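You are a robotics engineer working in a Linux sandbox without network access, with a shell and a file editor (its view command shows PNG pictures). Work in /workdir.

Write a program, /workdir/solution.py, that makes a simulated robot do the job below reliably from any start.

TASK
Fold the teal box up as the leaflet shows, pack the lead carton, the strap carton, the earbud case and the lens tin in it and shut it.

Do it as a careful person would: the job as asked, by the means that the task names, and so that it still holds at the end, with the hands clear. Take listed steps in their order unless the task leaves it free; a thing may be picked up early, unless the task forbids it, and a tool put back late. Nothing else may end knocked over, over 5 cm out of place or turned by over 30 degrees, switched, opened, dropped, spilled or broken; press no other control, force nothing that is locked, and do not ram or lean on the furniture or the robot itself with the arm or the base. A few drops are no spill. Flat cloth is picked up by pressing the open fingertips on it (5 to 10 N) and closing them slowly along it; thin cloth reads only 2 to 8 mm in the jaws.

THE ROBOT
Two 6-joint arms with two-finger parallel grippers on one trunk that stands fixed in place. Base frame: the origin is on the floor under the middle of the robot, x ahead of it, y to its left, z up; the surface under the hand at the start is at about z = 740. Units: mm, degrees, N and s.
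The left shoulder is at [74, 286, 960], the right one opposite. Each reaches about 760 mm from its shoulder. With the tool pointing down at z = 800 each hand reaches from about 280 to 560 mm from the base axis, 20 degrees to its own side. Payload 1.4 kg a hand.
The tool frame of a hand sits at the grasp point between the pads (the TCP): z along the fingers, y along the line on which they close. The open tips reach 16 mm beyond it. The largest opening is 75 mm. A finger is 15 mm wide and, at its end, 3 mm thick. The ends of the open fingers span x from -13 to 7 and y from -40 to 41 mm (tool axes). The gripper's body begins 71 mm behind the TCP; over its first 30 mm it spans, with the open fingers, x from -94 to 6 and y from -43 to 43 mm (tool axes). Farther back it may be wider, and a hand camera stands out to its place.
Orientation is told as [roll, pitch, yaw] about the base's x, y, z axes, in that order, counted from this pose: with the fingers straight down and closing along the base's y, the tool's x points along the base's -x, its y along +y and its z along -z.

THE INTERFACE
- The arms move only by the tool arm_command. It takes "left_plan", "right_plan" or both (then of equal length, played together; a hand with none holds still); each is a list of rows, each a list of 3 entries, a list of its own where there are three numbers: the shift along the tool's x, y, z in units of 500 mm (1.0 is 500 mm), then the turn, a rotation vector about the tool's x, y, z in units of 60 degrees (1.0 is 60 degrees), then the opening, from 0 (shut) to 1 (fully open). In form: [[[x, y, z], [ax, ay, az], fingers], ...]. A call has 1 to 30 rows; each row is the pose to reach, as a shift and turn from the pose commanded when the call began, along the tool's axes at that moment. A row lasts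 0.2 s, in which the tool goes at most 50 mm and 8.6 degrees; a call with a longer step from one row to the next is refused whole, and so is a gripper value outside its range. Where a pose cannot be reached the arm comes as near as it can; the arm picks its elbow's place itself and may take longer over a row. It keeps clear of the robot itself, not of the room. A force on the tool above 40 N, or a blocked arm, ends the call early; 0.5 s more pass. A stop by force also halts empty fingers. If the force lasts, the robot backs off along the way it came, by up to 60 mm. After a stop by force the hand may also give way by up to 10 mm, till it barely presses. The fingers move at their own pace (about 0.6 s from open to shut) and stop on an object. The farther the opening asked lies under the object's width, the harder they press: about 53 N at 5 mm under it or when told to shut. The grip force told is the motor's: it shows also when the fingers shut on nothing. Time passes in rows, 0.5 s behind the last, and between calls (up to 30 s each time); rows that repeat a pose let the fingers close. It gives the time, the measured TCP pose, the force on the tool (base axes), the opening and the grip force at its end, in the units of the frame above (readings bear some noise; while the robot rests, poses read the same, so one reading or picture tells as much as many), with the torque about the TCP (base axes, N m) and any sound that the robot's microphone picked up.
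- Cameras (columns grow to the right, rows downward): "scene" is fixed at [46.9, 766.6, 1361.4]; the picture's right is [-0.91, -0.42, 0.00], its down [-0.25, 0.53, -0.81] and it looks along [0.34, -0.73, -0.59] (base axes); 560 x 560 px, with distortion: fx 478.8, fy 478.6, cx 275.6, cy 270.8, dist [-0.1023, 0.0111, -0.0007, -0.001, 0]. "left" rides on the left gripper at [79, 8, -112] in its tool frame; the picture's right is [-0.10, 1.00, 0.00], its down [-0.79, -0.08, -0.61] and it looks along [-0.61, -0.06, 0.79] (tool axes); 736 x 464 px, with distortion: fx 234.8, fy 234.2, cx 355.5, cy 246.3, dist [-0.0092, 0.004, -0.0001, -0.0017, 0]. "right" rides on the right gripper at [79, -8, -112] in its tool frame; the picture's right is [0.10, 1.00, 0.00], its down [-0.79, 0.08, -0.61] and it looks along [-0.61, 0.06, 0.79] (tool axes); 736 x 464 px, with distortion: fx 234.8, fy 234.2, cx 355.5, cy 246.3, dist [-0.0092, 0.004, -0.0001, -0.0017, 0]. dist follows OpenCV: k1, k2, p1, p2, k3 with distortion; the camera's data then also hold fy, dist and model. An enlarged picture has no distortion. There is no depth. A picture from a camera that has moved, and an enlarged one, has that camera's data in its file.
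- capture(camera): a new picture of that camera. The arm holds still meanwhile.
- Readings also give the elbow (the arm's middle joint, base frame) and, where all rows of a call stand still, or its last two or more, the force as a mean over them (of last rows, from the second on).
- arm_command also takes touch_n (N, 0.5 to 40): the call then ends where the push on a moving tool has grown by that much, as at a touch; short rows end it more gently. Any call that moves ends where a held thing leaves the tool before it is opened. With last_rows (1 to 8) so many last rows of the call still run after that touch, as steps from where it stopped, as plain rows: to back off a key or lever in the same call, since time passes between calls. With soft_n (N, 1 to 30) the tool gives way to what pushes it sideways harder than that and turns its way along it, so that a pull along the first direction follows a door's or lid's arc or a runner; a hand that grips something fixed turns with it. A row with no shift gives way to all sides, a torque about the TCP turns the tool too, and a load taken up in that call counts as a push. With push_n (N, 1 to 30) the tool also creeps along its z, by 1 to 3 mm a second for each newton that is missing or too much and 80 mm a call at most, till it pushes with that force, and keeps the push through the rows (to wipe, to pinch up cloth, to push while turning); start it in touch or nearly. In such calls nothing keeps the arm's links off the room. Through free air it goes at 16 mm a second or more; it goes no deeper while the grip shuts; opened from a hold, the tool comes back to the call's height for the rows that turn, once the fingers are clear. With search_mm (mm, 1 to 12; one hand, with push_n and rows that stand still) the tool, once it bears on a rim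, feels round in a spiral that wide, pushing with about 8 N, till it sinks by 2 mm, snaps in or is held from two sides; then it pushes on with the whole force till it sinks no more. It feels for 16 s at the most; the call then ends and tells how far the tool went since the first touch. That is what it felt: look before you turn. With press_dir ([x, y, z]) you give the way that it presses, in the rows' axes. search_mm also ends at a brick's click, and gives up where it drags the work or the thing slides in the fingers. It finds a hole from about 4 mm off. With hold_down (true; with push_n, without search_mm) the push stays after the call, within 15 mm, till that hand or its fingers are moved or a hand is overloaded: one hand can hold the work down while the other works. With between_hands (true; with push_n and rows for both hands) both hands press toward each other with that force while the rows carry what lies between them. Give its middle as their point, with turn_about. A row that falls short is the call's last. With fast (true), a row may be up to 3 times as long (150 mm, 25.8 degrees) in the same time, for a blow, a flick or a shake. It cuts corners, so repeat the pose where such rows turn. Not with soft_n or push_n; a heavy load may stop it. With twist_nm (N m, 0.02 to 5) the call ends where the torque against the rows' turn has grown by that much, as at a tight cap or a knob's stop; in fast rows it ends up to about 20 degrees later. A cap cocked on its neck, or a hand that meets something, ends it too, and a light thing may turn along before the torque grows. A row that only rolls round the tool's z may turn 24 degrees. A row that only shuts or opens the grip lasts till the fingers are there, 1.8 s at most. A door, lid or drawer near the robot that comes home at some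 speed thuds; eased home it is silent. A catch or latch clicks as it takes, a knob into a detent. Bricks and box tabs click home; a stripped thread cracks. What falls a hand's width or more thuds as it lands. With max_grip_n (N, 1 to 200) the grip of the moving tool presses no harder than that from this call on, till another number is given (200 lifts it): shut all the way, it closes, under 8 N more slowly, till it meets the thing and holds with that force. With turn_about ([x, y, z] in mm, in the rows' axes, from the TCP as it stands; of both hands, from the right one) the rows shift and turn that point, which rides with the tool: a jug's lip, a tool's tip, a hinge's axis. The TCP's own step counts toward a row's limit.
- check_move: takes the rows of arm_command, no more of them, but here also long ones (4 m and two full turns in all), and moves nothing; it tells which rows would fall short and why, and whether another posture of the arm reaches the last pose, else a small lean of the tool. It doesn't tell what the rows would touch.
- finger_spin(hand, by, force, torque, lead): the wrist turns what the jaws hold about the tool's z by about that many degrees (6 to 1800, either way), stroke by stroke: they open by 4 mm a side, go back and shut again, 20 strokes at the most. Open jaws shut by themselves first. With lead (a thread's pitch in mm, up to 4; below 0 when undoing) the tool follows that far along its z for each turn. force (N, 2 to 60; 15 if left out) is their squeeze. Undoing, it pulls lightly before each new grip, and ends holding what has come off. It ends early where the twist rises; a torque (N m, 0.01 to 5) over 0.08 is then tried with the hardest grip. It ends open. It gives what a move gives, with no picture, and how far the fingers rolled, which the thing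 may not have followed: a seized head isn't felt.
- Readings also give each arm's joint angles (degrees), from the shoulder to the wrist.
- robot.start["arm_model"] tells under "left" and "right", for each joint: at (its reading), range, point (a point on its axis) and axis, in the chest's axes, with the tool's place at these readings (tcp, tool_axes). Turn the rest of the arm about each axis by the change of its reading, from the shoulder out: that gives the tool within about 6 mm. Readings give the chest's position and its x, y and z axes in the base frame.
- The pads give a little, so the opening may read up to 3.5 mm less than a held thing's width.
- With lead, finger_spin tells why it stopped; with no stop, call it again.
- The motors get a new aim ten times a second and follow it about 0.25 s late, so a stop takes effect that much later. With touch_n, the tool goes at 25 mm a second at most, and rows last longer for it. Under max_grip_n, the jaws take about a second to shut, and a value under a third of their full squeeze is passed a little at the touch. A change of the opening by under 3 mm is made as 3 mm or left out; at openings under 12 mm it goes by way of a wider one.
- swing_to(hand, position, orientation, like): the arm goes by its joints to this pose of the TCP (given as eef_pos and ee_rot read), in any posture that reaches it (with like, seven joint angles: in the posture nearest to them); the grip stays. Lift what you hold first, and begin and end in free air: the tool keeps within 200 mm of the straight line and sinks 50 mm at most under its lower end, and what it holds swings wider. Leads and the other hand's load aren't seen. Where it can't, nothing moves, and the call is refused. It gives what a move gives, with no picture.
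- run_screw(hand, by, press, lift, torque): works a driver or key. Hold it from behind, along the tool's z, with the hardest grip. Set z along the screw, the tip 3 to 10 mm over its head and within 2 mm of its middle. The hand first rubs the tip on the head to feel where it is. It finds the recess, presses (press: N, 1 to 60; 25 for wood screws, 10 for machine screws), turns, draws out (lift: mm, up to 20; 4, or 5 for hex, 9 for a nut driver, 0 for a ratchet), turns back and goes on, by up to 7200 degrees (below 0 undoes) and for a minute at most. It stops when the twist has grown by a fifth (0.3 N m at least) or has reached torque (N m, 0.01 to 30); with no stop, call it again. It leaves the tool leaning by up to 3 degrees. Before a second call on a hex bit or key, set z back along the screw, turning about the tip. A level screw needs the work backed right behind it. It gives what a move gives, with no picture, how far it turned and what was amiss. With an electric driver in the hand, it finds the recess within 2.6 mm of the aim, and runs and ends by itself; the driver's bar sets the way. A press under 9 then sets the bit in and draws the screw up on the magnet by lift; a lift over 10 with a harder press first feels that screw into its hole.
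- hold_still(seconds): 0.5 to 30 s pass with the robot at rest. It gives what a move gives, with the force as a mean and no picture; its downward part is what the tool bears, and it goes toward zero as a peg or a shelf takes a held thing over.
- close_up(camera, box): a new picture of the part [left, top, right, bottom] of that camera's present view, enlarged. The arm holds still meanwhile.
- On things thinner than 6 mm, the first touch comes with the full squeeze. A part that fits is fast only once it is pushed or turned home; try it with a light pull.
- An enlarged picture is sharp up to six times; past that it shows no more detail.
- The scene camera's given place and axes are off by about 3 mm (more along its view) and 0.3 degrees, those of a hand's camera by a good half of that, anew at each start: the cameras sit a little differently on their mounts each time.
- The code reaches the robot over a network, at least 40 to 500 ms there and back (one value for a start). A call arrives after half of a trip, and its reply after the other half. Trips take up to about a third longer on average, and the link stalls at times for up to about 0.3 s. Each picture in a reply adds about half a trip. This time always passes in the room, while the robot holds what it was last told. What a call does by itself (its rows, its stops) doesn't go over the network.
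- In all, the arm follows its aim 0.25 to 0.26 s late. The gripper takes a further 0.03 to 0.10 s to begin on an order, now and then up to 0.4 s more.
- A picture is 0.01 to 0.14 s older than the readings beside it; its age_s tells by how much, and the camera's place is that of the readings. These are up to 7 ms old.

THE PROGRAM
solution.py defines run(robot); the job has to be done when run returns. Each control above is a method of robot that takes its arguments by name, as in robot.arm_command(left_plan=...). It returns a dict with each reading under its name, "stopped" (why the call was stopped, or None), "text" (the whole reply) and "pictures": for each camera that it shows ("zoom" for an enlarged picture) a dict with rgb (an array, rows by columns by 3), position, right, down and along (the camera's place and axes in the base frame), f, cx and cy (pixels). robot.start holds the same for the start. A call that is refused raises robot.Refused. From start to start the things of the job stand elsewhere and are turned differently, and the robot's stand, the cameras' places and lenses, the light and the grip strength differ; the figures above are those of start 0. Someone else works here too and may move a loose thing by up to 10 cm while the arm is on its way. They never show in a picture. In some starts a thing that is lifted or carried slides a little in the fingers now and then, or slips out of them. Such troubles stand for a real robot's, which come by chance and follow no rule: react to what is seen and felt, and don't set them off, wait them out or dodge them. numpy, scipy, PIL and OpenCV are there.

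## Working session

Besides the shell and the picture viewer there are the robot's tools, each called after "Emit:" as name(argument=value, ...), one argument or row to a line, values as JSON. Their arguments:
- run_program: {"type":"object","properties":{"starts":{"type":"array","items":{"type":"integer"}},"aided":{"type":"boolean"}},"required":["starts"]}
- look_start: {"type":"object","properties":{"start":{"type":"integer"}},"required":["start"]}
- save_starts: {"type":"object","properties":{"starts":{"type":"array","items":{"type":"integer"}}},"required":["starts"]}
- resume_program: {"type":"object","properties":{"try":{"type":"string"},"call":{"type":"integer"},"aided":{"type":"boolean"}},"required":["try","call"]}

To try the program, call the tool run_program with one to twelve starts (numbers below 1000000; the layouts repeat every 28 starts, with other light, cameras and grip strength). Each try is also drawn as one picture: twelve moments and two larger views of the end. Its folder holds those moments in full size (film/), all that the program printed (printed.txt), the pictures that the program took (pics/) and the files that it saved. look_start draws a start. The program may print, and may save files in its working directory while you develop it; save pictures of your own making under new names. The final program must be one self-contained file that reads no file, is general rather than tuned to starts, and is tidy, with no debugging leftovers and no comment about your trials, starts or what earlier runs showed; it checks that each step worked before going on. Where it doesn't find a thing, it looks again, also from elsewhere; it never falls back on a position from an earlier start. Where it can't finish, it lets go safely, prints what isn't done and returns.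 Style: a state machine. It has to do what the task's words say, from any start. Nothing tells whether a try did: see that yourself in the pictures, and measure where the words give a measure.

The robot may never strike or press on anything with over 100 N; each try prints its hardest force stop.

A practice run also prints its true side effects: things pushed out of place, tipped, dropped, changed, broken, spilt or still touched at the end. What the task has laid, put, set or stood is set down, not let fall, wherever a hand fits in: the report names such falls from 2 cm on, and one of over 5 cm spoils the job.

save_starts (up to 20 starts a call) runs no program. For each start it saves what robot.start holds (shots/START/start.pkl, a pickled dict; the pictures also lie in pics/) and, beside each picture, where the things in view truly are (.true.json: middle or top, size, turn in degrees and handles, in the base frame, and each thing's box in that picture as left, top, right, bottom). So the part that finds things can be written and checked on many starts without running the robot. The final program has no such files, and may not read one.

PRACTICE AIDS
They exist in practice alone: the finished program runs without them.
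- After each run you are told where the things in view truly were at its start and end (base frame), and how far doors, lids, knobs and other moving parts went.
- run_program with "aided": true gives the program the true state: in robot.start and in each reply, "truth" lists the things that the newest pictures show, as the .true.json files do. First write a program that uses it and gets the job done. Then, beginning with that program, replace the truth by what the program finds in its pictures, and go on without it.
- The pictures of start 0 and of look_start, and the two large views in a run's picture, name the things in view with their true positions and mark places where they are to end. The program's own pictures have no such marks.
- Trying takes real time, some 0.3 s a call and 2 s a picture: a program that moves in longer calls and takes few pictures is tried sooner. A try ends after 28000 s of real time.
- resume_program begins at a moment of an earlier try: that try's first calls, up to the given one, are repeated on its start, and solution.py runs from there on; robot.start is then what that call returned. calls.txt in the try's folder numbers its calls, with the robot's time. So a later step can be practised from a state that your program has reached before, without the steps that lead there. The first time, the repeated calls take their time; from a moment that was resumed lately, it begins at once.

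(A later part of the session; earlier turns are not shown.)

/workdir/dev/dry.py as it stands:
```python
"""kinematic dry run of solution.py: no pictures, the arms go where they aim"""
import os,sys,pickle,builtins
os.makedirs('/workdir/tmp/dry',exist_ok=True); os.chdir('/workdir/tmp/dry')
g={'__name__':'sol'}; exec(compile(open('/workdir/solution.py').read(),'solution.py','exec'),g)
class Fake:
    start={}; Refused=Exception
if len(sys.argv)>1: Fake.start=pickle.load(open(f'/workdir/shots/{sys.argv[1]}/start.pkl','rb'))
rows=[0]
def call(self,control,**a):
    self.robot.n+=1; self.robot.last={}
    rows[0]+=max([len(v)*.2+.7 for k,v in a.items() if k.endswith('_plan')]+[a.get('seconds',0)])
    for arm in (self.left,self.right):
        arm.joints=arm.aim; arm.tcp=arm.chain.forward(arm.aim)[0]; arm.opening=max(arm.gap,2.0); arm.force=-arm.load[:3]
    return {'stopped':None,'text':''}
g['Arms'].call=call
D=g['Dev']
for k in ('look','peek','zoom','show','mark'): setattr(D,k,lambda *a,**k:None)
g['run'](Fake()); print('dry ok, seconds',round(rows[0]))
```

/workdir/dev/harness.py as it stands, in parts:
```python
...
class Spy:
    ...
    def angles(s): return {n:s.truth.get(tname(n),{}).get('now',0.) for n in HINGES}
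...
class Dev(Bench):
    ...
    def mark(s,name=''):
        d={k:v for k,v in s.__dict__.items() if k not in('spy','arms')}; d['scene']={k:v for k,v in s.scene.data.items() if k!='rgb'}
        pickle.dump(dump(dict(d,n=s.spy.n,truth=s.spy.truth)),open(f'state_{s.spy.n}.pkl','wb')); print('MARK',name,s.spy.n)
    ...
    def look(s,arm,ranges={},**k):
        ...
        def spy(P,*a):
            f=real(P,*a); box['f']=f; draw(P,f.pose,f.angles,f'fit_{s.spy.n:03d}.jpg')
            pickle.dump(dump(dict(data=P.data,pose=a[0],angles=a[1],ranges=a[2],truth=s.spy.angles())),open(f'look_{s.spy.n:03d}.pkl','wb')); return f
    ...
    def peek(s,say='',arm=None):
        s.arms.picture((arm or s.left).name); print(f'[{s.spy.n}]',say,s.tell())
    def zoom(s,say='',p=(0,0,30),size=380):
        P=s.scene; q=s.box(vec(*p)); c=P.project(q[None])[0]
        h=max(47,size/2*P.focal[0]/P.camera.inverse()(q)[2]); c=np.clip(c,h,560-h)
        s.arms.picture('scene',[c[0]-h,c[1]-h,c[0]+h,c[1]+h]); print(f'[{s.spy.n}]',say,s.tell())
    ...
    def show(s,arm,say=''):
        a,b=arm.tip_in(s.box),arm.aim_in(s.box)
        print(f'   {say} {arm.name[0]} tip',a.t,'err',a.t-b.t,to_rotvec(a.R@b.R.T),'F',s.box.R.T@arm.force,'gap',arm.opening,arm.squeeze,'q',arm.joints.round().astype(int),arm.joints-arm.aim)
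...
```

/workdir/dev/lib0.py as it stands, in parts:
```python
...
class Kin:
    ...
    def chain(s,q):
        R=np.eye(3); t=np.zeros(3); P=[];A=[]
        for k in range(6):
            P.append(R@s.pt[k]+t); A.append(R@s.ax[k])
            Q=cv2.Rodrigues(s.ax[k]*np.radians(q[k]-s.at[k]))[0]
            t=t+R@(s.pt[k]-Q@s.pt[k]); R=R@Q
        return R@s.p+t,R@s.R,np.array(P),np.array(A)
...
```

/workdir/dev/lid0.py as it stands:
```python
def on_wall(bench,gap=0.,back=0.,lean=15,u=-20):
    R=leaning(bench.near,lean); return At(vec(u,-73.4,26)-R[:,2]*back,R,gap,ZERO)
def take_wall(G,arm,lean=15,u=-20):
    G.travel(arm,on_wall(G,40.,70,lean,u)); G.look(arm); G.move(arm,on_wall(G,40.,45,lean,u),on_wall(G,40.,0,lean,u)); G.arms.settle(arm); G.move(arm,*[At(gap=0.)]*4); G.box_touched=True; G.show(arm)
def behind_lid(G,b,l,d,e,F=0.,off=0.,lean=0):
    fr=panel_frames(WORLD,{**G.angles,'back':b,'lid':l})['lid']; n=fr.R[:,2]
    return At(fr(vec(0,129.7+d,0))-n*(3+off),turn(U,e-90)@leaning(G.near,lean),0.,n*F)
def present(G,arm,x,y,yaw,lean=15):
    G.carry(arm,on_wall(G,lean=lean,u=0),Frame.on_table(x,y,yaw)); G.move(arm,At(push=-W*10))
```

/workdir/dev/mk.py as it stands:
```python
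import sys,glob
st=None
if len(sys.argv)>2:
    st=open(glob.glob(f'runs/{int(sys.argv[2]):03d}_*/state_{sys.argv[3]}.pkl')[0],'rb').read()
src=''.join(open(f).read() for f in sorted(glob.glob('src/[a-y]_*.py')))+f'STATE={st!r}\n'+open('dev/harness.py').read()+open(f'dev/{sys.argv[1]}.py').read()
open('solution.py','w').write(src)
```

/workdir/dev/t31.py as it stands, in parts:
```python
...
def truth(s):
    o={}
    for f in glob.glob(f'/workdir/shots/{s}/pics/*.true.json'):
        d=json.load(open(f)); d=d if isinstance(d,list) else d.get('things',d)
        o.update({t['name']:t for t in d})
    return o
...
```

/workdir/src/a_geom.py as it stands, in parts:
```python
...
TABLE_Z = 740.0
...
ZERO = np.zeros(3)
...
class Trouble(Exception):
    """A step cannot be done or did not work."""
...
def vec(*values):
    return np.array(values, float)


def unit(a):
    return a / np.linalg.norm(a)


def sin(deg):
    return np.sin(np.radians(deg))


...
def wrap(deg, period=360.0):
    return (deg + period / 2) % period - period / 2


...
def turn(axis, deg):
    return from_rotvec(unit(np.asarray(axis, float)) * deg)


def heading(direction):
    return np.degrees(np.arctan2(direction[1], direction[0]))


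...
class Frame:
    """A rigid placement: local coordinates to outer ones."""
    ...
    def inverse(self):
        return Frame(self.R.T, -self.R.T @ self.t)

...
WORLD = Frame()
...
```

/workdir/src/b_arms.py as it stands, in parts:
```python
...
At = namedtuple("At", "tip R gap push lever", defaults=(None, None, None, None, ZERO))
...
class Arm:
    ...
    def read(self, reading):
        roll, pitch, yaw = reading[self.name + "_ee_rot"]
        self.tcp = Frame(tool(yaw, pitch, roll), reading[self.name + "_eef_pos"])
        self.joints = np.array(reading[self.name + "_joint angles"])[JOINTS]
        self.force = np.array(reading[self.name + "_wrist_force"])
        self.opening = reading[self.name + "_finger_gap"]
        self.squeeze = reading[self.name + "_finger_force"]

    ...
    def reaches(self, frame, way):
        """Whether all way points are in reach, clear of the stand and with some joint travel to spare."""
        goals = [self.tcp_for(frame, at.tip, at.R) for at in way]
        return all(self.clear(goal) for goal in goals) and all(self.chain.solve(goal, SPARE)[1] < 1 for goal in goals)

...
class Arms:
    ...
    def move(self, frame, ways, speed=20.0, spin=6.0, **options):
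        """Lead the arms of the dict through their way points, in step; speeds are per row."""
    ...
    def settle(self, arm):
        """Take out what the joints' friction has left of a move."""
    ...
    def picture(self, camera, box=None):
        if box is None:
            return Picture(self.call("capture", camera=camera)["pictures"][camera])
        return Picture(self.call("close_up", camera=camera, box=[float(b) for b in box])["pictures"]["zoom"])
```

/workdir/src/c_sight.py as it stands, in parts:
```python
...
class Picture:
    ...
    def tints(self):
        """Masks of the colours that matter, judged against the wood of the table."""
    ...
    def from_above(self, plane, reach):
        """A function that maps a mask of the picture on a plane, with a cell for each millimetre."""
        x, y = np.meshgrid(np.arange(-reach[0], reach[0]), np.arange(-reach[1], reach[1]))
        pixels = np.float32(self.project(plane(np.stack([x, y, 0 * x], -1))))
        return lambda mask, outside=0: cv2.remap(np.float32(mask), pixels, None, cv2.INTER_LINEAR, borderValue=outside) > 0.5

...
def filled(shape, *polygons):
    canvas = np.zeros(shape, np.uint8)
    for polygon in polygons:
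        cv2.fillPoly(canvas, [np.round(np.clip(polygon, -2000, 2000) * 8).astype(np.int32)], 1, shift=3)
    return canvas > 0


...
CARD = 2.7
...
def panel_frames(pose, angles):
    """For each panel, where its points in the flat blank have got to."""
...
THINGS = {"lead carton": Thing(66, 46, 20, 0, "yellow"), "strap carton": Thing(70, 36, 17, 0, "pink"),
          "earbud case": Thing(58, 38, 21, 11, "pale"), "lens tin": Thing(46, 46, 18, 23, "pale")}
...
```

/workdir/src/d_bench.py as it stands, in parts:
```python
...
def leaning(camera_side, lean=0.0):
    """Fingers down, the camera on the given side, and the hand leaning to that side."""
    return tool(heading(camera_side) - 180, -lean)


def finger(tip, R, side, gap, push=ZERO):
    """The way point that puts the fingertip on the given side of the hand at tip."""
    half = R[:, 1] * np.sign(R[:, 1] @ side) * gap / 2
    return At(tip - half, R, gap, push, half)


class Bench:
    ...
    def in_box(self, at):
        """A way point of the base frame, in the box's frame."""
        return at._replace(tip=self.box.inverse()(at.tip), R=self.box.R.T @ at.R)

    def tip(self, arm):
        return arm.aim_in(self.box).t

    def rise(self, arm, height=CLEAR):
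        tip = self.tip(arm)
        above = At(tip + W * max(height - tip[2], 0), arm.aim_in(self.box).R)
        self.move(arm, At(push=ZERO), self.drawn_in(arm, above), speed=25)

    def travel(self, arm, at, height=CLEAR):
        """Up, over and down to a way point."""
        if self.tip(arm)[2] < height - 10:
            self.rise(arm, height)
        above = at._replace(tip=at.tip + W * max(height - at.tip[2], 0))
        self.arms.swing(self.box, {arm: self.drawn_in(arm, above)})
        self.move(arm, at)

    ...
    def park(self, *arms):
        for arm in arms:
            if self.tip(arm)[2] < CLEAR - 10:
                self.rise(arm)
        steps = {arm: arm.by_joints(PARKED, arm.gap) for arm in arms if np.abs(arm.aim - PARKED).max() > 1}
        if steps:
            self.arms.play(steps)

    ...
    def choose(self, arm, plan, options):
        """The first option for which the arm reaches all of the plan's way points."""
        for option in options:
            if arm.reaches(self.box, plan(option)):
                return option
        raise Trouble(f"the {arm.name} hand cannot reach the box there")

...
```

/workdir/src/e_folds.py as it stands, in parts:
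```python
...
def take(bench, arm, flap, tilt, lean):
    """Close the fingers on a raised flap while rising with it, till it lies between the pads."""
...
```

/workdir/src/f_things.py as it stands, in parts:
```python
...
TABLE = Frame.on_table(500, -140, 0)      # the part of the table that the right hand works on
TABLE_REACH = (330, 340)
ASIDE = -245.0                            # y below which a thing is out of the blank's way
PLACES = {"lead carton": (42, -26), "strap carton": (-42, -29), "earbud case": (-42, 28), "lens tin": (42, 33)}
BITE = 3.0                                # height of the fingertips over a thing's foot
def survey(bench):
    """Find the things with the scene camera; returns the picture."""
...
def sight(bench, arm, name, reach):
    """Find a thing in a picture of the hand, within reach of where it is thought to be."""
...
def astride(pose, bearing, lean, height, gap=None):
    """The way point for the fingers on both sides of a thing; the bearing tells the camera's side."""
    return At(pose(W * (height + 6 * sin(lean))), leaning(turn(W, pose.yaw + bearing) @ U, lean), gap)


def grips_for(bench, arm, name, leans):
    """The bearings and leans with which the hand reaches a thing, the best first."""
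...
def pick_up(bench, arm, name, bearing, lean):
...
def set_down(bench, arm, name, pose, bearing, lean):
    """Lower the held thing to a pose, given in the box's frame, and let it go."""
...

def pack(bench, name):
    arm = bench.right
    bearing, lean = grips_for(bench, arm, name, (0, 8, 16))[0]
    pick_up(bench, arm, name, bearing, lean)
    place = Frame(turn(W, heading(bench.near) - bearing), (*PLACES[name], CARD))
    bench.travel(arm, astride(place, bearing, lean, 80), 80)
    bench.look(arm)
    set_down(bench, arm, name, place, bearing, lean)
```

Emit:
resume_program(
  try="088_start26",
  call=435,
  aided=true,
)

```text
start 26: the program ran to its end; ended at 928 s after 66 calls; force stops 0; side effects: order tin is still touched; picture: runs/094_start26/film.png
truly, at the start (base frame, mm): teal box middle [451.0, 101.0, 741.0], turned 1.0 degrees; lead carton middle [348.0, -240.0, 750.0], turned 31.0 degrees; teal box inside top [451.0, 102.0, 743.0], turned 1.0 degrees; strap carton middle [307.0, -84.0, 748.0], turned 18.0 degrees; earbud case middle [502.0, -375.0, 750.0], turned 60.0 degrees; lens tin middle [497.0, -198.0, 749.0], turned 52.0 degrees; teal box left front ear middle [331.0, -5.0, 741.0], turned to -0.0 degrees (shut 90.0, open 0.0); teal box left side middle [328.0, 98.0, 741.0], turned to 0.0 degrees (shut 90.0, open 0.0); teal box front wall middle [454.0, -3.0, 741.0], turned to -0.0 degrees (shut 90.0, open 0.0); teal box left back ear middle [326.0, 200.0, 741.0], turned to 0.0 degrees (shut 90.0, open 0.0); teal box wall top middle [455.0, -32.0, 741.0], turned to -0.0 degrees (shut 90.0, open 0.0); teal box inner wall middle [455.0, -62.0, 741.0], turned to -0.0 degrees (shut 90.0, open 0.0); teal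 box back wall middle [449.0, 204.0, 741.0], turned to -0.0 degrees (shut 90.0, open 0.0); yellow lead middle [337.0, -535.0, 742.0]; small yellow plug middle [457.0, -511.0, 744.0], turned -90.0 degrees; teal box left lid wing middle [334.0, 302.0, 741.0], turned to 0.0 degrees (shut 90.0, open 0.0)
truly, at the end (base frame, mm): teal box middle [423.0, -35.0, 741.0], turned -1.0 degrees; lead carton middle [464.0, -58.0, 753.0], turned -1.0 degrees; teal box inside top [423.0, -33.0, 743.0], turned -1.0 degrees; strap carton middle [234.0, -187.0, 748.0], turned -9.0 degrees; earbud case middle [381.0, -5.0, 753.0], turned 180.0 degrees; lens tin middle [380.0, -187.0, 1374.0], turned 106.0 degrees
truly, parts that move: teal box left front ear turns from 90 (shut) to 0 (open) degrees: -0 at the start, -0 to 89.6 on the way, 89.6 at the end; teal box left side turns from 90 (shut) to 0 (open) degrees: 0 at the start, 0 to 89.2 on the way, 89.2 at the end; teal box front wall turns from 90 (shut) to 0 (open) degrees: -0 at the start, -0 to 89.6 on the way, 89.5 at the end; teal box left back ear turns from 90 (shut) to 0 (open) degrees: 0 at the start, 0 to 88.3 on the way, 88.3 at the end; teal box wall top turns from 90 (shut) to 0 (open) degrees: -0 at the start, -0 to 85.8 on the way, 84.4 at the end; teal box inner wall turns from 90 (shut) to 0 (open) degrees: -0 at the start, -0 to 94.8 on the way, 94.8 at the end; teal box back wall turns from 90 (shut) to 0 (open) degrees: -0 at the start, -0 to 32.4 on the way, 32.4 at the end; teal box left lid wing turns from 90 (shut) to 0 (open) degrees: 0 at the start, 0 to 86.9 on the way, 86.9 at the end
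[418.5 -28.7 740. ] -0.8822599268257278  [423 -35 741] -1.0 
earbud case [ 497.5 -370.2  740. ] 60 [502.0, -375.0, 750.0] 60.0 [(np.int64(0), 0)]
strap carton [ 229.8 -186.   740. ] -6 [234.0, -187.0, 748.0] -9.0 []
lens tin [ 492.2 -192.2  740. ] 41 [497.0, -198.0, 749.0] 52.0 [(np.int64(60), 0)]
lead carton [ 344.5 -237.8  740. ] 29 [348.0, -240.0, 750.0] 31.0 [(np.int64(180), 0)]
MARK  442
     sight lead carton 96.3 [2.6 0.4 0. ]
     sight lead carton 96.7 [-0.1 -0.4  0. ]
     picked 45.0 26.5
[462]  front=90 top=84 inner=95 back=32 LS=89 LFE=90 LBE=88 RS=89 RFE=90 RBE=84 [423 -35 741] -1.0 
lea[ 41. -22.  13.] 0 0 str[-186. -155.    8.] -8 0 ear[  85. -339.   10.] 61 0 len[  77. -162.    9.] 53 0
MARK  462
strap carton list index out of range
[463]  front=90 top=84 inner=95 back=32 LS=89 LFE=90 LBE=88 RS=89 RFE=90 RBE=84 [423 -35 741] -1.0 
lea[ 41. -22.  13.] 0 0 str[-186. -155.    8.] -8 0 ear[  85. -339.   10.] 61 0 len[  77. -162.    9.] 53 0
MARK  463
     sight earbud case 97.8 [ 3.5 -5.7  0. ]
     sight earbud case 98.3 [-1.3 -2.5  0. ]
     picked 37.5 27.8
[484]  front=90 top=84 inner=95 back=32 lid=10 LS=89 LW=87 LFE=90 LBE=88 RBE=84 [423 -35 741] -1.0 
lea[ 41. -22.  13.] 0 0 str[-186. -155.    8.] -8 0 ear[-43.  29.  13.] 1 0 len[  77. -162.    9.] 53 0
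MARK  484
     sight lens tin 98.1 [ 3.5 -3.7  0. ]
     sight lens tin 95.6 [-0.5  0.1  0. ]
     picked 44.5 27.4
lens tin the right hand cannot reach [449.  -5. 823.]
[498]  front=90 top=84 inner=95 back=32 LS=89 LFE=90 LBE=88 RS=89 RFE=90 RBE=84 [423 -35 741] -1.0 
lea[ 41. -22.  13.] 0 0 str[-186. -155.    8.] -8 0 ear[-43.  29.  13.] 1 0 len[-5. -2. 92.] -49 2
MARK  498
[501]   [423 -35 741] -1.0 
MARK  501
```

```bash
cd /workdir; python3 - <<'E'
p='src/f_things.py'; s=open(p).read()
a=s.index('def pack(bench, name):')
s=s[:a]+'''def free_spots(bench, picture, name):
    """Places on the right where the table has room for a thing and for the fingers beside it."""
    thing, shift = THINGS[name], vec(*TABLE_REACH, 0) - TABLE.t
    free = np.uint8(picture.from_above(TABLE, TABLE_REACH)(picture.tints()["wood"]))
    free = cv2.morphologyEx(free, cv2.MORPH_CLOSE, np.ones((4, 4)))
    for key, pose in bench.things.items():
        top = pose(THINGS[key].outline * 1.3 + W * THINGS[key].height)
        behind = top + (top - picture.camera.t) * THINGS[key].height / (picture.camera.t - top)[:, 2:]
        hull = cv2.convexHull(np.float32(np.r_[top, behind] + shift)[:, :2].copy())[:, 0]
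        free[filled(free.shape, hull)] = 1
    for key, pose in bench.things.items():
        if key != name:
            free[filled(free.shape, (pose(THINGS[key].outline * 1.15) + shift)[:, :2])] = 0
    free = cv2.erode(free, np.ones((thing.width + 50, thing.length + 24)))
    spots = [vec(x, y, TABLE_Z) for y in np.arange(ASIDE - 20, -420, -15) for x in np.arange(300, 560, 15)]
    return [spot for spot in spots if free[int(spot[1] + shift[1]), int(spot[0] + shift[0])]]


def put_aside(bench, picture, name):
    """Bring a thing to a place where it is out of the way and easy to take."""
    arm = bench.right
    grips = grips_for(bench, arm, name, (10, 0, 20, 28, -10, -20))
    if not grips:
        return rake(bench, arm, name)
    bearing, lean = grips[0]
    for spot in sorted(free_spots(bench, picture, name), key=lambda spot: spot[0] - 1.5 * spot[1]):
        pose = Frame(turn(W, 180 - bearing), spot)
        if arm.reaches(WORLD, [astride(pose, bearing, own, height) for own in (lean, 12) for height in (BITE, 70)]):
            pick_up(bench, arm, name, bearing, lean)
            bench.travel(arm, bench.in_box(astride(pose, bearing, lean, 50)), 50)
            return set_down(bench, arm, name, bench.box.inverse() @ pose, bearing, lean)
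    raise Trouble(f"there is no room for the {name}")


def rake(bench, arm, name):
    """Draw a thing into reach, with the fingertips on its top."""
    start, shoulder = bench.things[name].t, arm.chain.points[0]
    outward = unit((start - shoulder) * (1, 1, 0))
    pull = unit(vec(420, min(start[1], ASIDE), TABLE_Z) - start) * 130

    def way(slope, spot):
        across = np.cross(W, outward)
        R = turn(across, slope - 90) @ leaning(-across, 10)
        top = spot + W * THINGS[name].height
        return [At(top - outward * 50 + W * 60, R, 0.0), At(top - outward * 15 + W * 25, R), At(top, R), At(top + pull, R)]

    arm.error = WORLD
    slope = bench.choose(arm, lambda slope: map(bench.in_box, way(slope, start)), (50, 42, 34, 26, 20))
    bench.travel(arm, bench.in_box(way(slope, start)[0]))
    sight(bench, arm, name, 170)
    bench.arms.move(WORLD, {arm: way(slope, bench.things[name].t)[1:2]})
    sight(bench, arm, name, 130)
    _, over, on, end = way(slope, bench.things[name].t)
    bench.arms.move(WORLD, {arm: [over._replace(tip=on.tip + W * 12), on, At(push=-W * 6), end, At(push=ZERO)]}, speed=8)
    bench.rise(arm, 80)


def place_for(bench, name, bearing):
    return Frame(turn(W, heading(bench.near) - bearing), (*PLACES[name], CARD))


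def pack(bench, picture, name):
    """Put a thing in the box, or else where that can be done from."""
    arm = bench.right
    for bearing, lean in grips_for(bench, arm, name, (8, 14, 20, 0)):
        place = place_for(bench, name, bearing)
        if arm.reaches(bench.box, [astride(place, bearing, lean, height) for height in (BITE, 80)]):
            pick_up(bench, arm, name, bearing, lean)
            bench.travel(arm, astride(place, bearing, lean, 80), 80)
            bench.look(arm)
            return set_down(bench, arm, name, place, bearing, lean)
    put_aside(bench, picture, name)
'''
open(p,'w').write(s)
E
cat > dev/e49.py <<'E'
def items(G):
    return ' '.join(f"{n[:3]}{G.spy.pose().inverse()(vec(*G.spy.truth[n]['centre'])).round()} {wrap(G.spy.truth[n]['yaw']-G.spy.pose().yaw,180):.0f} {G.spy.truth[n].get('tilt')}" for n in THINGS)
def run(robot):
    G=Dev(robot); R=G.right; L=G.left
    G.rise(R); P=survey(G); print({n:p.t for n,p in G.things.items()})
    for n in ('strap carton','strap carton','lens tin'):
        try: pack(G,P,n)
        except Trouble as e: print(n,e)
        G.peek('',R); print(items(G)); G.mark()
    G.park(R); G.zoom(size=300); G.mark()
E
python3 dev/mk.py e49 94 484
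```

```text
(no output)
```

Emit:
resume_program(
  try="094_start26",
  call=484,
  aided=true,
)

```text
start 26: the program ran to its end; ended at 1001 s after 67 calls; force stops 0; side effects: none; picture: runs/095_start26/film.png
truly, at the start (base frame, mm): teal box middle [451.0, 101.0, 741.0], turned 1.0 degrees; lead carton middle [348.0, -240.0, 750.0], turned 31.0 degrees; teal box inside top [451.0, 102.0, 743.0], turned 1.0 degrees; strap carton middle [307.0, -84.0, 748.0], turned 18.0 degrees; earbud case middle [502.0, -375.0, 750.0], turned 60.0 degrees; lens tin middle [497.0, -198.0, 749.0], turned 52.0 degrees; teal box left front ear middle [331.0, -5.0, 741.0], turned to -0.0 degrees (shut 90.0, open 0.0); teal box left side middle [328.0, 98.0, 741.0], turned to 0.0 degrees (shut 90.0, open 0.0); teal box front wall middle [454.0, -3.0, 741.0], turned to -0.0 degrees (shut 90.0, open 0.0); teal box left back ear middle [326.0, 200.0, 741.0], turned to 0.0 degrees (shut 90.0, open 0.0); teal box wall top middle [455.0, -32.0, 741.0], turned to -0.0 degrees (shut 90.0, open 0.0); teal box inner wall middle [455.0, -62.0, 741.0], turned to -0.0 degrees (shut 90.0, open 0.0); teal box back wall middle [449.0, 204.0, 741.0], turned to -0.0 degrees (shut 90.0, open 0.0); yellow lead middle [337.0, -535.0, 742.0]; small yellow plug middle [457.0, -511.0, 744.0], turned -90.0 degrees; teal box left lid wing middle [334.0, 302.0, 741.0], turned to 0.0 degrees (shut 90.0, open 0.0)
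truly, at the end (base frame, mm): teal box middle [424.0, -34.0, 741.0], turned 0.0 degrees; lead carton middle [464.0, -58.0, 753.0], turned 1.0 degrees; teal box inside top [424.0, -33.0, 743.0], turned 0.0 degrees; strap carton middle [382.0, -62.0, 751.0], turned 0.0 degrees; earbud case middle [382.0, -4.0, 753.0], turned -180.0 degrees; lens tin middle [463.0, 1.0, 752.0], turned 124.0 degrees
truly, parts that move: teal box left front ear turns from 90 (shut) to 0 (open) degrees: -0 at the start, -0 to 89.6 on the way, 89.6 at the end; teal box left side turns from 90 (shut) to 0 (open) degrees: 0 at the start, 0 to 89.2 on the way, 89.2 at the end; teal box front wall turns from 90 (shut) to 0 (open) degrees: -0 at the start, -0 to 89.6 on the way, 89.5 at the end; teal box left back ear turns from 90 (shut) to 0 (open) degrees: 0 at the start, 0 to 88.3 on the way, 88.3 at the end; teal box wall top turns from 90 (shut) to 0 (open) degrees: -0 at the start, -0 to 85.8 on the way, 84.4 at the end; teal box inner wall turns from 90 (shut) to 0 (open) degrees: -0 at the start, -0 to 94.8 on the way, 94.8 at the end; teal box back wall turns from 90 (shut) to 0 (open) degrees: -0 at the start, -0 to 32.4 on the way, 31.8 at the end; teal box left lid wing turns from 90 (shut) to 0 (open) degrees: 0 at the start, 0 to 86.9 on the way, 86.9 at the end
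{'strap carton': array([ 230.4, -186.1,  740. ]), 'lens tin': array([ 492.2, -192.5,  740. ]), 'lead carton': array([462.9, -59.8, 740. ]), 'earbud case': array([380.2,  -6.5, 740. ])}
     sight strap carton 96.1 [-1.7  3.5  0. ]
     sight strap carton 96.7 [-0.4 -1.1  0. ]
     picked 34.8 26.5
[506]  front=90 top=84 inner=95 LS=89 LFE=90 LBE=88 RS=89 RFE=90 [423 -35 741] -1.0 
lea[ 41. -22.  13.] 0 0 str[-114. -235.    8.] 2 0 ear[-43.  29.  13.] 1 0 len[  77. -162.    9.] 53 0
MARK  506
     sight strap carton 95.5 [4.6 0.5 0. ]
     sight strap carton 96.3 [-0.2 -0.9  0. ]
     picked 34.8 26.7
[527]  front=90 top=84 inner=95 back=32 LS=89 LFE=90 LBE=88 RS=89 RFE=90 RBE=84 [423 -35 741] -1.0 
lea[ 41. -22.  13.] 0 0 str[-42. -29.  11.] 1 0 ear[-43.  29.  13.] 1 0 len[  77. -162.    9.] 53 0
MARK  527
     sight lens tin 97.7 [ 3.  -2.1  0. ]
     sight lens tin 97.3 [ 0.1 -1.9  0. ]
     picked 44.5 27.6
[548]  front=90 top=84 inner=95 back=32 LS=89 LBE=88 RS=89 RW=86 RFE=90 RBE=84 [424 -34 741] 0.0 
lea[ 40. -24.  13.] 1 0 str[-42. -28.  11.] 0 0 ear[-42.  30.  13.] 0 0 len[39. 35. 12.] -56 0
MARK  548
[551]   [424 -34 741] 0.0 
MARK  551
```

```bash
cd /workdir; ls runs/095_start26/pics | tail -3; python3 -c "
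import cv2,glob
f=sorted(glob.glob('runs/095_start26/pics/*zoom.png'))[-1]; cv2.imwrite('tmp/a.png',cv2.imread(f))"
```

```text
629_right.png
632_zoom.json
632_zoom.png
```

View /workdir/tmp/a.png

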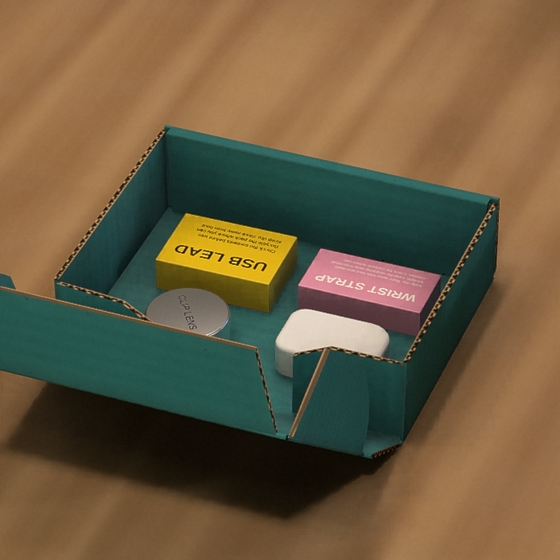

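```bash
cd /workdir; cat dev/lid0.py > dev/e50.py; cat >> dev/e50.py <<'E'
def run(robot):
    G=Dev(robot); R=G.right; L=G.left; G.angles.update(back=32,lid=10,flap=54)
    Rs=turn(U,90-28)@leaning(G.near,15)
    def on_flap(th,ph,F=0.,off=0.,r=28):
        fr=panel_frames(WORLD,{**G.angles,'back':89,'lid':th,'flap':ph})['flap']; n=fr.R[:,2]
        return At(fr(vec(0,272.6+r,0))-n*(off+2),Rs,0.,V*F)
    def bl(*x,down=0,**k):
        a=behind_lid(G,*x,lean=30,**k); return a._replace(push=a.push-W*down)
    a=bl(32,10,66,22,off=16); out=a._replace(tip=a.tip-a.R[:,2]*110)
    G.travel(L,out._replace(tip=out.tip+V*50),210); G.move(L,out); G.look(L,{'back':(20,60)}); b0=G.angles['back']; G.move(L,bl(b0,10,66,22,off=16))
    G.travel(R,At(vec(0,-135,90),Rs,0.)); G.look(R); G.move(R,At(vec(0,-100,44))); G.arms.settle(R); G.move(R,At(vec(0,-81,44)),speed=4); G.peek('stop',R); G.mark()
    for w in ([(b0,10,66,22,0),(60,14,60,25,1.5),(75,18,55,28,2.5),(90,25,50,30,3)],[(90,45,48,45,3),(90,60,55,52,2.5)],[(90,63,80,55,1.5),(90,65,105,55,1.2)]):
        G.arms.move(G.box,{L:[bl(*x,down=x[4]*.4*sin(x[0]+x[1])) for x in w],R:[At(push=V*x[4]*sin(x[0]+x[1])) for x in w]},speed=6); G.show(L); G.peek(str(w[-1]),R)
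    G.move(R,At(vec(0,-125,50),push=ZERO),At(vec(0,-135,100))); G.box_touched=True; G.angles.update(back=88,lid=65); G.zoom(p=(0,0,50),size=300); G.mark()
    for k in range(2):
        G.look(R,{'lid':(45,80),'flap':(40,70)}); t0=G.angles['lid']
    G.mark()
E
python3 dev/mk.py e50 95 551 && python3 dev/dry.py
```

```text
dry ok, seconds 30
```

Emit:
resume_program(
  try="095_start26",
  call=551,
  aided=true,
)

```text
start 26: the program ran to its end; ended at 1036 s after 22 calls; force stops 0; side effects: order box lid is still touched; picture: runs/096_start26/film.png
truly, at the start (base frame, mm): teal box middle [451.0, 101.0, 741.0], turned 1.0 degrees; lead carton middle [348.0, -240.0, 750.0], turned 31.0 degrees; teal box inside top [451.0, 102.0, 743.0], turned 1.0 degrees; strap carton middle [307.0, -84.0, 748.0], turned 18.0 degrees; earbud case middle [502.0, -375.0, 750.0], turned 60.0 degrees; lens tin middle [497.0, -198.0, 749.0], turned 52.0 degrees; teal box left front ear middle [331.0, -5.0, 741.0], turned to -0.0 degrees (shut 90.0, open 0.0); teal box left side middle [328.0, 98.0, 741.0], turned to 0.0 degrees (shut 90.0, open 0.0); teal box front wall middle [454.0, -3.0, 741.0], turned to -0.0 degrees (shut 90.0, open 0.0); teal box left back ear middle [326.0, 200.0, 741.0], turned to 0.0 degrees (shut 90.0, open 0.0); teal box wall top middle [455.0, -32.0, 741.0], turned to -0.0 degrees (shut 90.0, open 0.0); teal box inner wall middle [455.0, -62.0, 741.0], turned to -0.0 degrees (shut 90.0, open 0.0); teal box back wall middle [449.0, 204.0, 741.0], turned to -0.0 degrees (shut 90.0, open 0.0); yellow lead middle [337.0, -535.0, 742.0]; small yellow plug middle [457.0, -511.0, 744.0], turned -90.0 degrees; teal box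 left lid wing middle [334.0, 302.0, 741.0], turned to 0.0 degrees (shut 90.0, open 0.0)
truly, at the end (base frame, mm): teal box middle [426.0, -35.0, 741.0], turned -1.0 degrees; lead carton middle [465.0, -61.0, 753.0], turned -1.0 degrees; earbud case middle [384.0, -5.0, 753.0], turned 179.0 degrees; lens tin middle [466.0, -1.0, 752.0], turned 123.0 degrees; teal box lid middle [426.0, -23.0, 828.0], turned to 61.7 degrees (shut 90.0, open 0.0); teal box lid flap middle [424.0, -106.0, 852.0], turned to 53.1 degrees (shut 90.0, open 0.0); teal box wall top middle [424.0, -109.0, 795.0], turned to 84.0 degrees (shut 90.0, open 0.0); teal box left lid wing middle [333.0, -32.0, 812.0], turned to 87.4 degrees (shut 90.0, open 0.0); teal box front wall middle [424.0, -112.0, 768.0], turned to 89.5 degrees (shut 90.0, open 0.0); teal box right lid wing middle [519.0, -37.0, 812.0], turned to 87.3 degrees (shut 90.0, open 0.0); teal box inner wall middle [424.0, -105.0, 769.0], turned to 95.2 degrees (shut 90.0, open 0.0); teal box back wall middle [428.0, 41.0, 768.0], turned to 90.5 degrees (shut 90.0, open 0.0); teal box left front ear middle [356.0, -107.0, 768.0], turned to 89.6 degrees (shut 90.0, open 0.0); teal box left side middle [329.0, -33.0, 768.0], turned to 89.2 degrees (shut 90.0, open 0.0); teal box left back ear middle [360.0, 40.0, 768.0], turned to 90.0 degrees (shut 90.0, open 0.0); teal box right side middle [523.0, -38.0, 768.0], turned to 89.1 degrees (shut 90.0, open 0.0)
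truly, parts that move: teal box left front ear turns from 90 (shut) to 0 (open) degrees: -0 at the start, -0 to 89.6 on the way, 89.6 at the end; teal box left side turns from 90 (shut) to 0 (open) degrees: 0 at the start, 0 to 89.2 on the way, 89.2 at the end; teal box front wall turns from 90 (shut) to 0 (open) degrees: -0 at the start, -0 to 89.6 on the way, 89.5 at the end; teal box left back ear turns from 90 (shut) to 0 (open) degrees: 0 at the start, 0 to 90.1 on the way, 90 at the end; teal box wall top turns from 90 (shut) to 0 (open) degrees: -0 at the start, -0 to 84.4 on the way, 84 at the end; teal box inner wall turns from 90 (shut) to 0 (open) degrees: -0 at the start, -0 to 95.2 on the way, 95.2 at the end; teal box back wall turns from 90 (shut) to 0 (open) degrees: -0 at the start, -0 to 90.5 on the way, 90.5 at the end; teal box left lid wing turns from 90 (shut) to 0 (open) degrees: 0 at the start, 0 to 87.4 on the way, 87.4 at the end
[555] l 111 0.90 back=33 | true back=32 lid=10 flap=54 LS=89 LW=87 LBE=88 RS=89 RW=86 RBE=84 [424 -34 741] 0.0 
[563] stop front=90 top=84 inner=95 back=32 lid=10 flap=54 LW=87 LFE=90 RW=86 RFE=90 [424 -34 741] 0.0 
MARK  563
    l tip [-5.6 60.5 94.5] err [-5.6  1.1 -7.1] [0.4 1.6 0.1] F [-2.9  3.3  2.2] gap 0.0 43.3 q [ 21  30 135 -43  57  58] [0.1 0.4 0.7 0.3 0.1 0.3]
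[565] (90, 25, 50, 30, 3) front=90 top=84 inner=95 back=90 lid=24 flap=54 LW=87 LFE=90 LBE=90 RFE=90 [424 -34 741] 0.0 
    l tip [-4.9 37.6 77.1] err [-4.9  6.5 -8.7] [1.1 1.2 0. ] F [-3.3  3.8  2.5] gap 0.0 43.3 q [ 31  26 122 -12  77  47] [-0.3  0.2  0.8  0.7  0.  -0.5]
[567] (90, 60, 55, 52, 2.5) front=90 top=84 inner=95 back=90 lid=56 flap=54 LW=87 LFE=90 LBE=90 RFE=90 [425 -35 741] -1.0 
    l tip [-0.8 -9.9 96.2] err [-0.8  6.8 -6.6] [1.2 0.8 0.7] F [-2.6  3.3  1.7] gap 0.0 43.5 q [ 37  28 111  -3  84  50] [-0.3  0.2  0.4  0.7  0.5 -0.1]
[569] (90, 65, 105, 55, 1.2) front=90 top=84 inner=95 back=90 lid=62 flap=53 LW=87 LFE=90 RW=87 RFE=90 [426 -35 741] -2.0 
[571]  front=90 top=84 inner=95 back=90 lid=62 flap=53 LS=89 LW=87 LFE=90 LBE=90 RW=87 [426 -35 741] -1.0 
MARK  571
[572] r 137 0.88 lid=65 flap=56 | true front=90 top=84 inner=95 back=90 lid=62 flap=53 LS=89 LW=87 LFE=90 RW=87 [426 -35 741] -1.0 
[573] r 142 0.91 lid=65 flap=53 | true front=90 top=84 inner=95 back=90 lid=62 flap=53 LS=89 LW=87 LFE=90 RW=87 [426 -35 741] -1.0 
MARK  573
```

```bash
cd /workdir; cat dev/lid0.py > dev/e51.py; cat >> dev/e51.py <<'E'
def run(robot):
    G=Dev(robot); R=G.right; L=G.left
    Rs=turn(U,90-28)@leaning(G.near,15)
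    def on_flap(th,ph,F=0.,off=0.,r=28):
        fr=panel_frames(WORLD,{**G.angles,'back':88,'lid':th,'flap':ph})['flap']; n=fr.R[:,2]
        return At(fr(vec(0,272.6+r,0))-n*(off+2),Rs,0.,V*F)
    t0=G.angles['lid']; p0=G.angles['flap']; l0=G.tip(L); f0=G.box.R.T@L.load[:3]
    G.move(R,on_flap(t0,p0,off=14)); G.arms.settle(R); G.peek('facing',R)
    for w in ([(t0,p0,0),(t0+1,72,1.5)],[(t0+2,88,2.5)],[(68,104,3.5)],[(73,104,3.5)],[(80,102,3.5)]):
        G.arms.move(G.box,{L:[At(l0-W*(t-t0)*1.7,push=f0-W*F*.45-V*F*.7) for t,p,F in w],R:[on_flap(t,p,F) for t,p,F in w]},speed=3); G.show(L); G.show(R); G.peek(str(np.round(w[-1])),R); G.mark()
    G.zoom(p=(0,-40,50),size=240)
    G.arms.move(G.box,{L:[At(push=-W*3)],R:[At(G.tip(R)+vec(0,-40,15),push=ZERO)]},speed=6); G.peek('right off',R)
    for f in (5,10):
        G.move(L,At(vec(0,l0[1]-8,58),push=-W*f),speed=4); G.peek(f'{f} {G.arms.clicks}',R)
    G.mark(); G.arms.call('hold_still',seconds=6)
    G.rise(L,200); G.arms.call('hold_still',seconds=2); G.peek('free',R); G.arms.call('hold_still',seconds=20); G.zoom(p=(0,0,50),size=300)
E
python3 dev/mk.py e51 96 573 && python3 dev/dry.py
```

```text
dry ok, seconds 46
```

Emit:
resume_program(
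  try="096_start26",
  call=573,
  aided=true,
)

```text
start 26: the program ran to its end; ended at 1088 s after 26 calls; force stops 0; side effects: none; picture: runs/097_start26/film.png
truly, at the start (base frame, mm): teal box middle [451.0, 101.0, 741.0], turned 1.0 degrees; lead carton middle [348.0, -240.0, 750.0], turned 31.0 degrees; teal box inside top [451.0, 102.0, 743.0], turned 1.0 degrees; strap carton middle [307.0, -84.0, 748.0], turned 18.0 degrees; earbud case middle [502.0, -375.0, 750.0], turned 60.0 degrees; lens tin middle [497.0, -198.0, 749.0], turned 52.0 degrees; teal box left front ear middle [331.0, -5.0, 741.0], turned to -0.0 degrees (shut 90.0, open 0.0); teal box left side middle [328.0, 98.0, 741.0], turned to 0.0 degrees (shut 90.0, open 0.0); teal box front wall middle [454.0, -3.0, 741.0], turned to -0.0 degrees (shut 90.0, open 0.0); teal box left back ear middle [326.0, 200.0, 741.0], turned to 0.0 degrees (shut 90.0, open 0.0); teal box wall top middle [455.0, -32.0, 741.0], turned to -0.0 degrees (shut 90.0, open 0.0); teal box inner wall middle [455.0, -62.0, 741.0], turned to -0.0 degrees (shut 90.0, open 0.0); teal box back wall middle [449.0, 204.0, 741.0], turned to -0.0 degrees (shut 90.0, open 0.0); yellow lead middle [337.0, -535.0, 742.0]; small yellow plug middle [457.0, -511.0, 744.0], turned -90.0 degrees; teal box left lid wing middle [334.0, 302.0, 741.0], turned to 0.0 degrees (shut 90.0, open 0.0)
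truly, at the end (base frame, mm): teal box middle [427.0, -26.0, 741.0], turned -1.0 degrees; strap carton middle [385.0, -58.0, 751.0], turned -1.0 degrees; earbud case middle [385.0, 5.0, 753.0], turned 179.0 degrees; lens tin middle [467.0, 9.0, 752.0], turned 123.0 degrees; teal box wall top middle [426.0, -99.0, 795.0], turned to 83.9 degrees (shut 90.0, open 0.0); teal box front wall middle [426.0, -103.0, 768.0], turned to 89.5 degrees (shut 90.0, open 0.0); teal box inner wall middle [426.0, -96.0, 769.0], turned to 95.3 degrees (shut 90.0, open 0.0); teal box left front ear middle [358.0, -98.0, 768.0], turned to 89.6 degrees (shut 90.0, open 0.0); teal box lid flap middle [429.0, 43.0, 940.0], turned to 24.9 degrees (shut 90.0, open 0.0); teal box left side middle [331.0, -24.0, 768.0], turned to 89.2 degrees (shut 90.0, open 0.0); teal box lid middle [430.0, 71.0, 852.0], turned to 51.9 degrees (shut 90.0, open 0.0); teal box right side middle [524.0, -28.0, 768.0], turned to 89.2 degrees (shut 90.0, open 0.0); teal box left lid wing middle [336.0, 52.0, 851.0], turned to 87.0 degrees (shut 90.0, open 0.0); teal box right lid wing middle [522.0, 48.0, 851.0], turned to 86.6 degrees (shut 90.0, open 0.0); teal box left back ear middle [361.0, 50.0, 768.0], turned to 88.3 degrees (shut 90.0, open 0.0); teal box right back ear middle [497.0, 48.0, 768.0], turned to 86.5 degrees (shut 90.0, open 0.0)
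truly, parts that move: teal box left front ear turns from 90 (shut) to 0 (open) degrees: -0 at the start, -0 to 89.6 on the way, 89.6 at the end; teal box left side turns from 90 (shut) to 0 (open) degrees: 0 at the start, 0 to 89.2 on the way, 89.2 at the end; teal box front wall turns from 90 (shut) to 0 (open) degrees: -0 at the start, -0 to 89.5 on the way, 89.5 at the end; teal box left back ear turns from 90 (shut) to 0 (open) degrees: 0 at the start, 0 to 90.1 on the way, 88.3 at the end; teal box wall top turns from 90 (shut) to 0 (open) degrees: -0 at the start, -0 to 84.4 on the way, 83.9 at the end; teal box inner wall turns from 90 (shut) to 0 (open) degrees: -0 at the start, -0 to 95.3 on the way, 95.3 at the end; teal box back wall turns from 90 (shut) to 0 (open) degrees: -0 at the start, -0 to 90.5 on the way, 90.5 at the end; teal box left lid wing turns from 90 (shut) to 0 (open) degrees: 0 at the start, 0 to 87.9 on the way, 87 at the end
  0.  -0.5  0.3]
[578] [66. 72.  2.] front=90 top=84 inner=95 back=90 lid=63 flap=62 LS=89 LW=87 LBE=90 RW=87 [426 -35 741] -1.0 
MARK  578
    l tip [ -6.6 -13.3  92.4] err [-4.1  1.2 -7. ] [0.8 0.8 0.4] F [0.4 0.8 2.5] gap 0.0 43.2 q [ 38  29 112  -4  84  51] [0.5 0.4 0.5 0.3 0.7 0.4]
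    r tip [ -0.3 -66.6  92.6] err [-0.2  0.3  1.6] [ 0.6 -0.2  0.3] F [-0.1 -2.1  2.3] gap 0.0 44.0 q [  4  33 127 -18  31  36] [-0.2  0.   0.  -0.4 -0.8  0.1]
[580] [67. 88.  2.] front=90 top=84 inner=95 back=88 lid=68 flap=71 LS=89 LW=87 LBE=90 RW=87 [425 -35 741] -2.0 
MARK  580
    l tip [ -7.7 -13.7  90.4] err [-5.2  0.8 -7.6] [0.8 1.1 0.4] F [0.4 1.2 2.1] gap 0.0 43.4 q [ 38  29 112  -4  84  51] [0.5 0.4 0.4 0.4 0.6 0.6]
    r tip [ -0.6 -58.9  89.6] err [-0.6  1.4  4. ] [ 0.7 -0.2  0.6] F [-0.3 -2.8  2.5] gap 0.0 43.4 q [  5  34 127 -20  32  37] [ 0.  -0.3 -0.2  0.3 -1.  -0. ]
[582] [ 68. 104.   4.] front=90 top=84 inner=95 back=85 lid=73 flap=72 LS=89 LW=88 LBE=89 RW=87 [425 -31 741] -2.0 
MARK  582
    l tip [ -9.5 -16.2  82.2] err [-7.  -1.7 -7.2] [0.4 1.3 0.1] F [1.1 0.7 2.4] gap 0.0 43.6 q [ 38  30 112  -6  84  51] [0.6 0.5 0.4 0.3 0.2 0.8]
    r tip [ -1.1 -58.9  76.9] err [-1.1  3.5  3.6] [ 0.9 -0.4  0.9] F [-0.7 -1.1  1.8] gap 0.0 44.0 q [  5  36 127 -23  32  37] [ 0.3 -0.  -0.1 -0.4 -1.   0.1]
[584] [ 73. 104.   4.] front=90 top=84 inner=95 back=86 lid=77 flap=71 LS=89 LW=88 LBE=89 RW=88 [425 -27 741] -2.0 
MARK  584
    l tip [-10.2 -16.8  72.7] err [-7.7 -2.4 -4.9] [ 0.2  1.2 -0. ] F [0.3 1.3 2.7] gap 0.0 43.3 q [ 38  31 113  -8  84  51] [0.7 0.2 0.5 0.4 0.  0.8]
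    r tip [ -0.8 -59.5  63.7] err [-0.8  5.2  7.5] [ 1.4 -0.3  1.5] F [-3.5 -1.2  2.7] gap 0.0 44.0 q [  5  39 126 -25  31  37] [ 0.4 -0.4 -0.6  0.4 -1.7  0.1]
[586] [ 80. 102.   4.] front=90 top=84 inner=95 back=87 lid=82 flap=67 LS=89 LW=88 RS=89 RW=88 [425 -24 741] -2.0 
MARK  586
[587]  front=90 top=84 inner=95 back=87 lid=82 flap=67 LS=89 LW=88 LFE=90 RW=88 [425 -24 741] -2.0 
[589] right off front=90 top=84 inner=95 back=87 lid=83 flap=54 LS=89 LW=88 LFE=90 RW=88 [425 -23 741] -2.0 
[591] 5 0 front=90 top=84 inner=95 back=90 lid=86 flap=30 LS=89 LW=88 LFE=90 RW=88 [426 -25 741] -2.0 
[593] 10 0 front=90 top=84 inner=95 back=90 lid=88 flap=9 LS=89 LW=88 LFE=90 RW=88 [426 -25 741] -2.0 
MARK  593
[597] free front=90 top=84 inner=95 lid=52 flap=25 LS=89 LW=87 LFE=90 RS=89 RW=87 [427 -26 741] -1.0 
[599]  front=90 top=84 inner=95 lid=52 flap=25 LS=89 LW=87 LFE=90 RS=89 RW=87 [427 -26 741] -1.0
```

```bash
cd /workdir; cat dev/lid0.py > dev/e52.py; cat >> dev/e52.py <<'E'
def run(robot):
    G=Dev(robot); R=G.right; L=G.left
    Rs=turn(U,90-28)@leaning(G.near,15)
    def on_flap(th,ph,F=0.,off=0.,r=33):
        fr=panel_frames(WORLD,{**G.angles,'back':88,'lid':th,'flap':ph})['flap']; n=fr.R[:,2]
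        return At(fr(vec(0,272.6+r,0))-n*(off+2),Rs,0.,V*F)
    def saddle(th,N,F=0.,off=0.,d=54):
        fr=panel_frames(WORLD,{**G.angles,'back':90,'lid':th})['lid']; n=fr.R[:,2]
        top=fr(vec(0,129.7+d,0)); low=vec(0,79+off,30); y=top-low
        e=np.degrees(np.arctan2(-y[1],y[2]))
        push=n*N-V*F
        lever=(y/2)*(N-F)/max(N+F,1e-6)
        return At((top+low)/2,turn(U,e-90)@leaning(G.near,30),float(np.linalg.norm(y)),push,lever)
    t0=62; p0=G.angles['flap']
    a=saddle(t0,1.3,0,3)
    G.move(L,behind_lid(G,90,62,54,50,1.3,lean=30),speed=6); G.show(L)
    G.move(L,*[finger(a.tip+unit(a.lever)*a.gap/2,a.R,W,g,a.push) for g in (20,40,60)],a,speed=5); G.arms.settle(L); G.show(L); G.peek('saddle',R)
    G.move(L,saddle(65,1.3,.7),speed=3); G.arms.settle(L); G.show(L); G.angles.update(back=89); G.look(R,{'lid':(45,80),'flap':(40,70)}); G.zoom(p=(0,0,50),size=300); G.mark()
    t0=65
    G.move(R,on_flap(G.angles['lid']+1,p0,off=10)); G.arms.settle(R); G.peek('facing',R)
    for w in ([(t0,p0,0),(t0+1,72,1.5)],[(t0+2,88,3)],[(68,104,4.5)],[(73,104,4.5)],[(78,102,4.5)]):
        G.arms.move(G.box,{L:[saddle(t,1.3+.2*(t-68)*(t>68),.7+F*.8) for t,p,F in w],R:[on_flap(t,p,F) for t,p,F in w]},speed=3); G.show(L); G.show(R); G.peek(str(np.round(w[-1])),R); G.mark()
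    G.zoom(p=(0,-40,50),size=240)
E
python3 dev/mk.py e52 96 573 && python3 dev/dry.py
```

```text
dry ok, seconds 16
```

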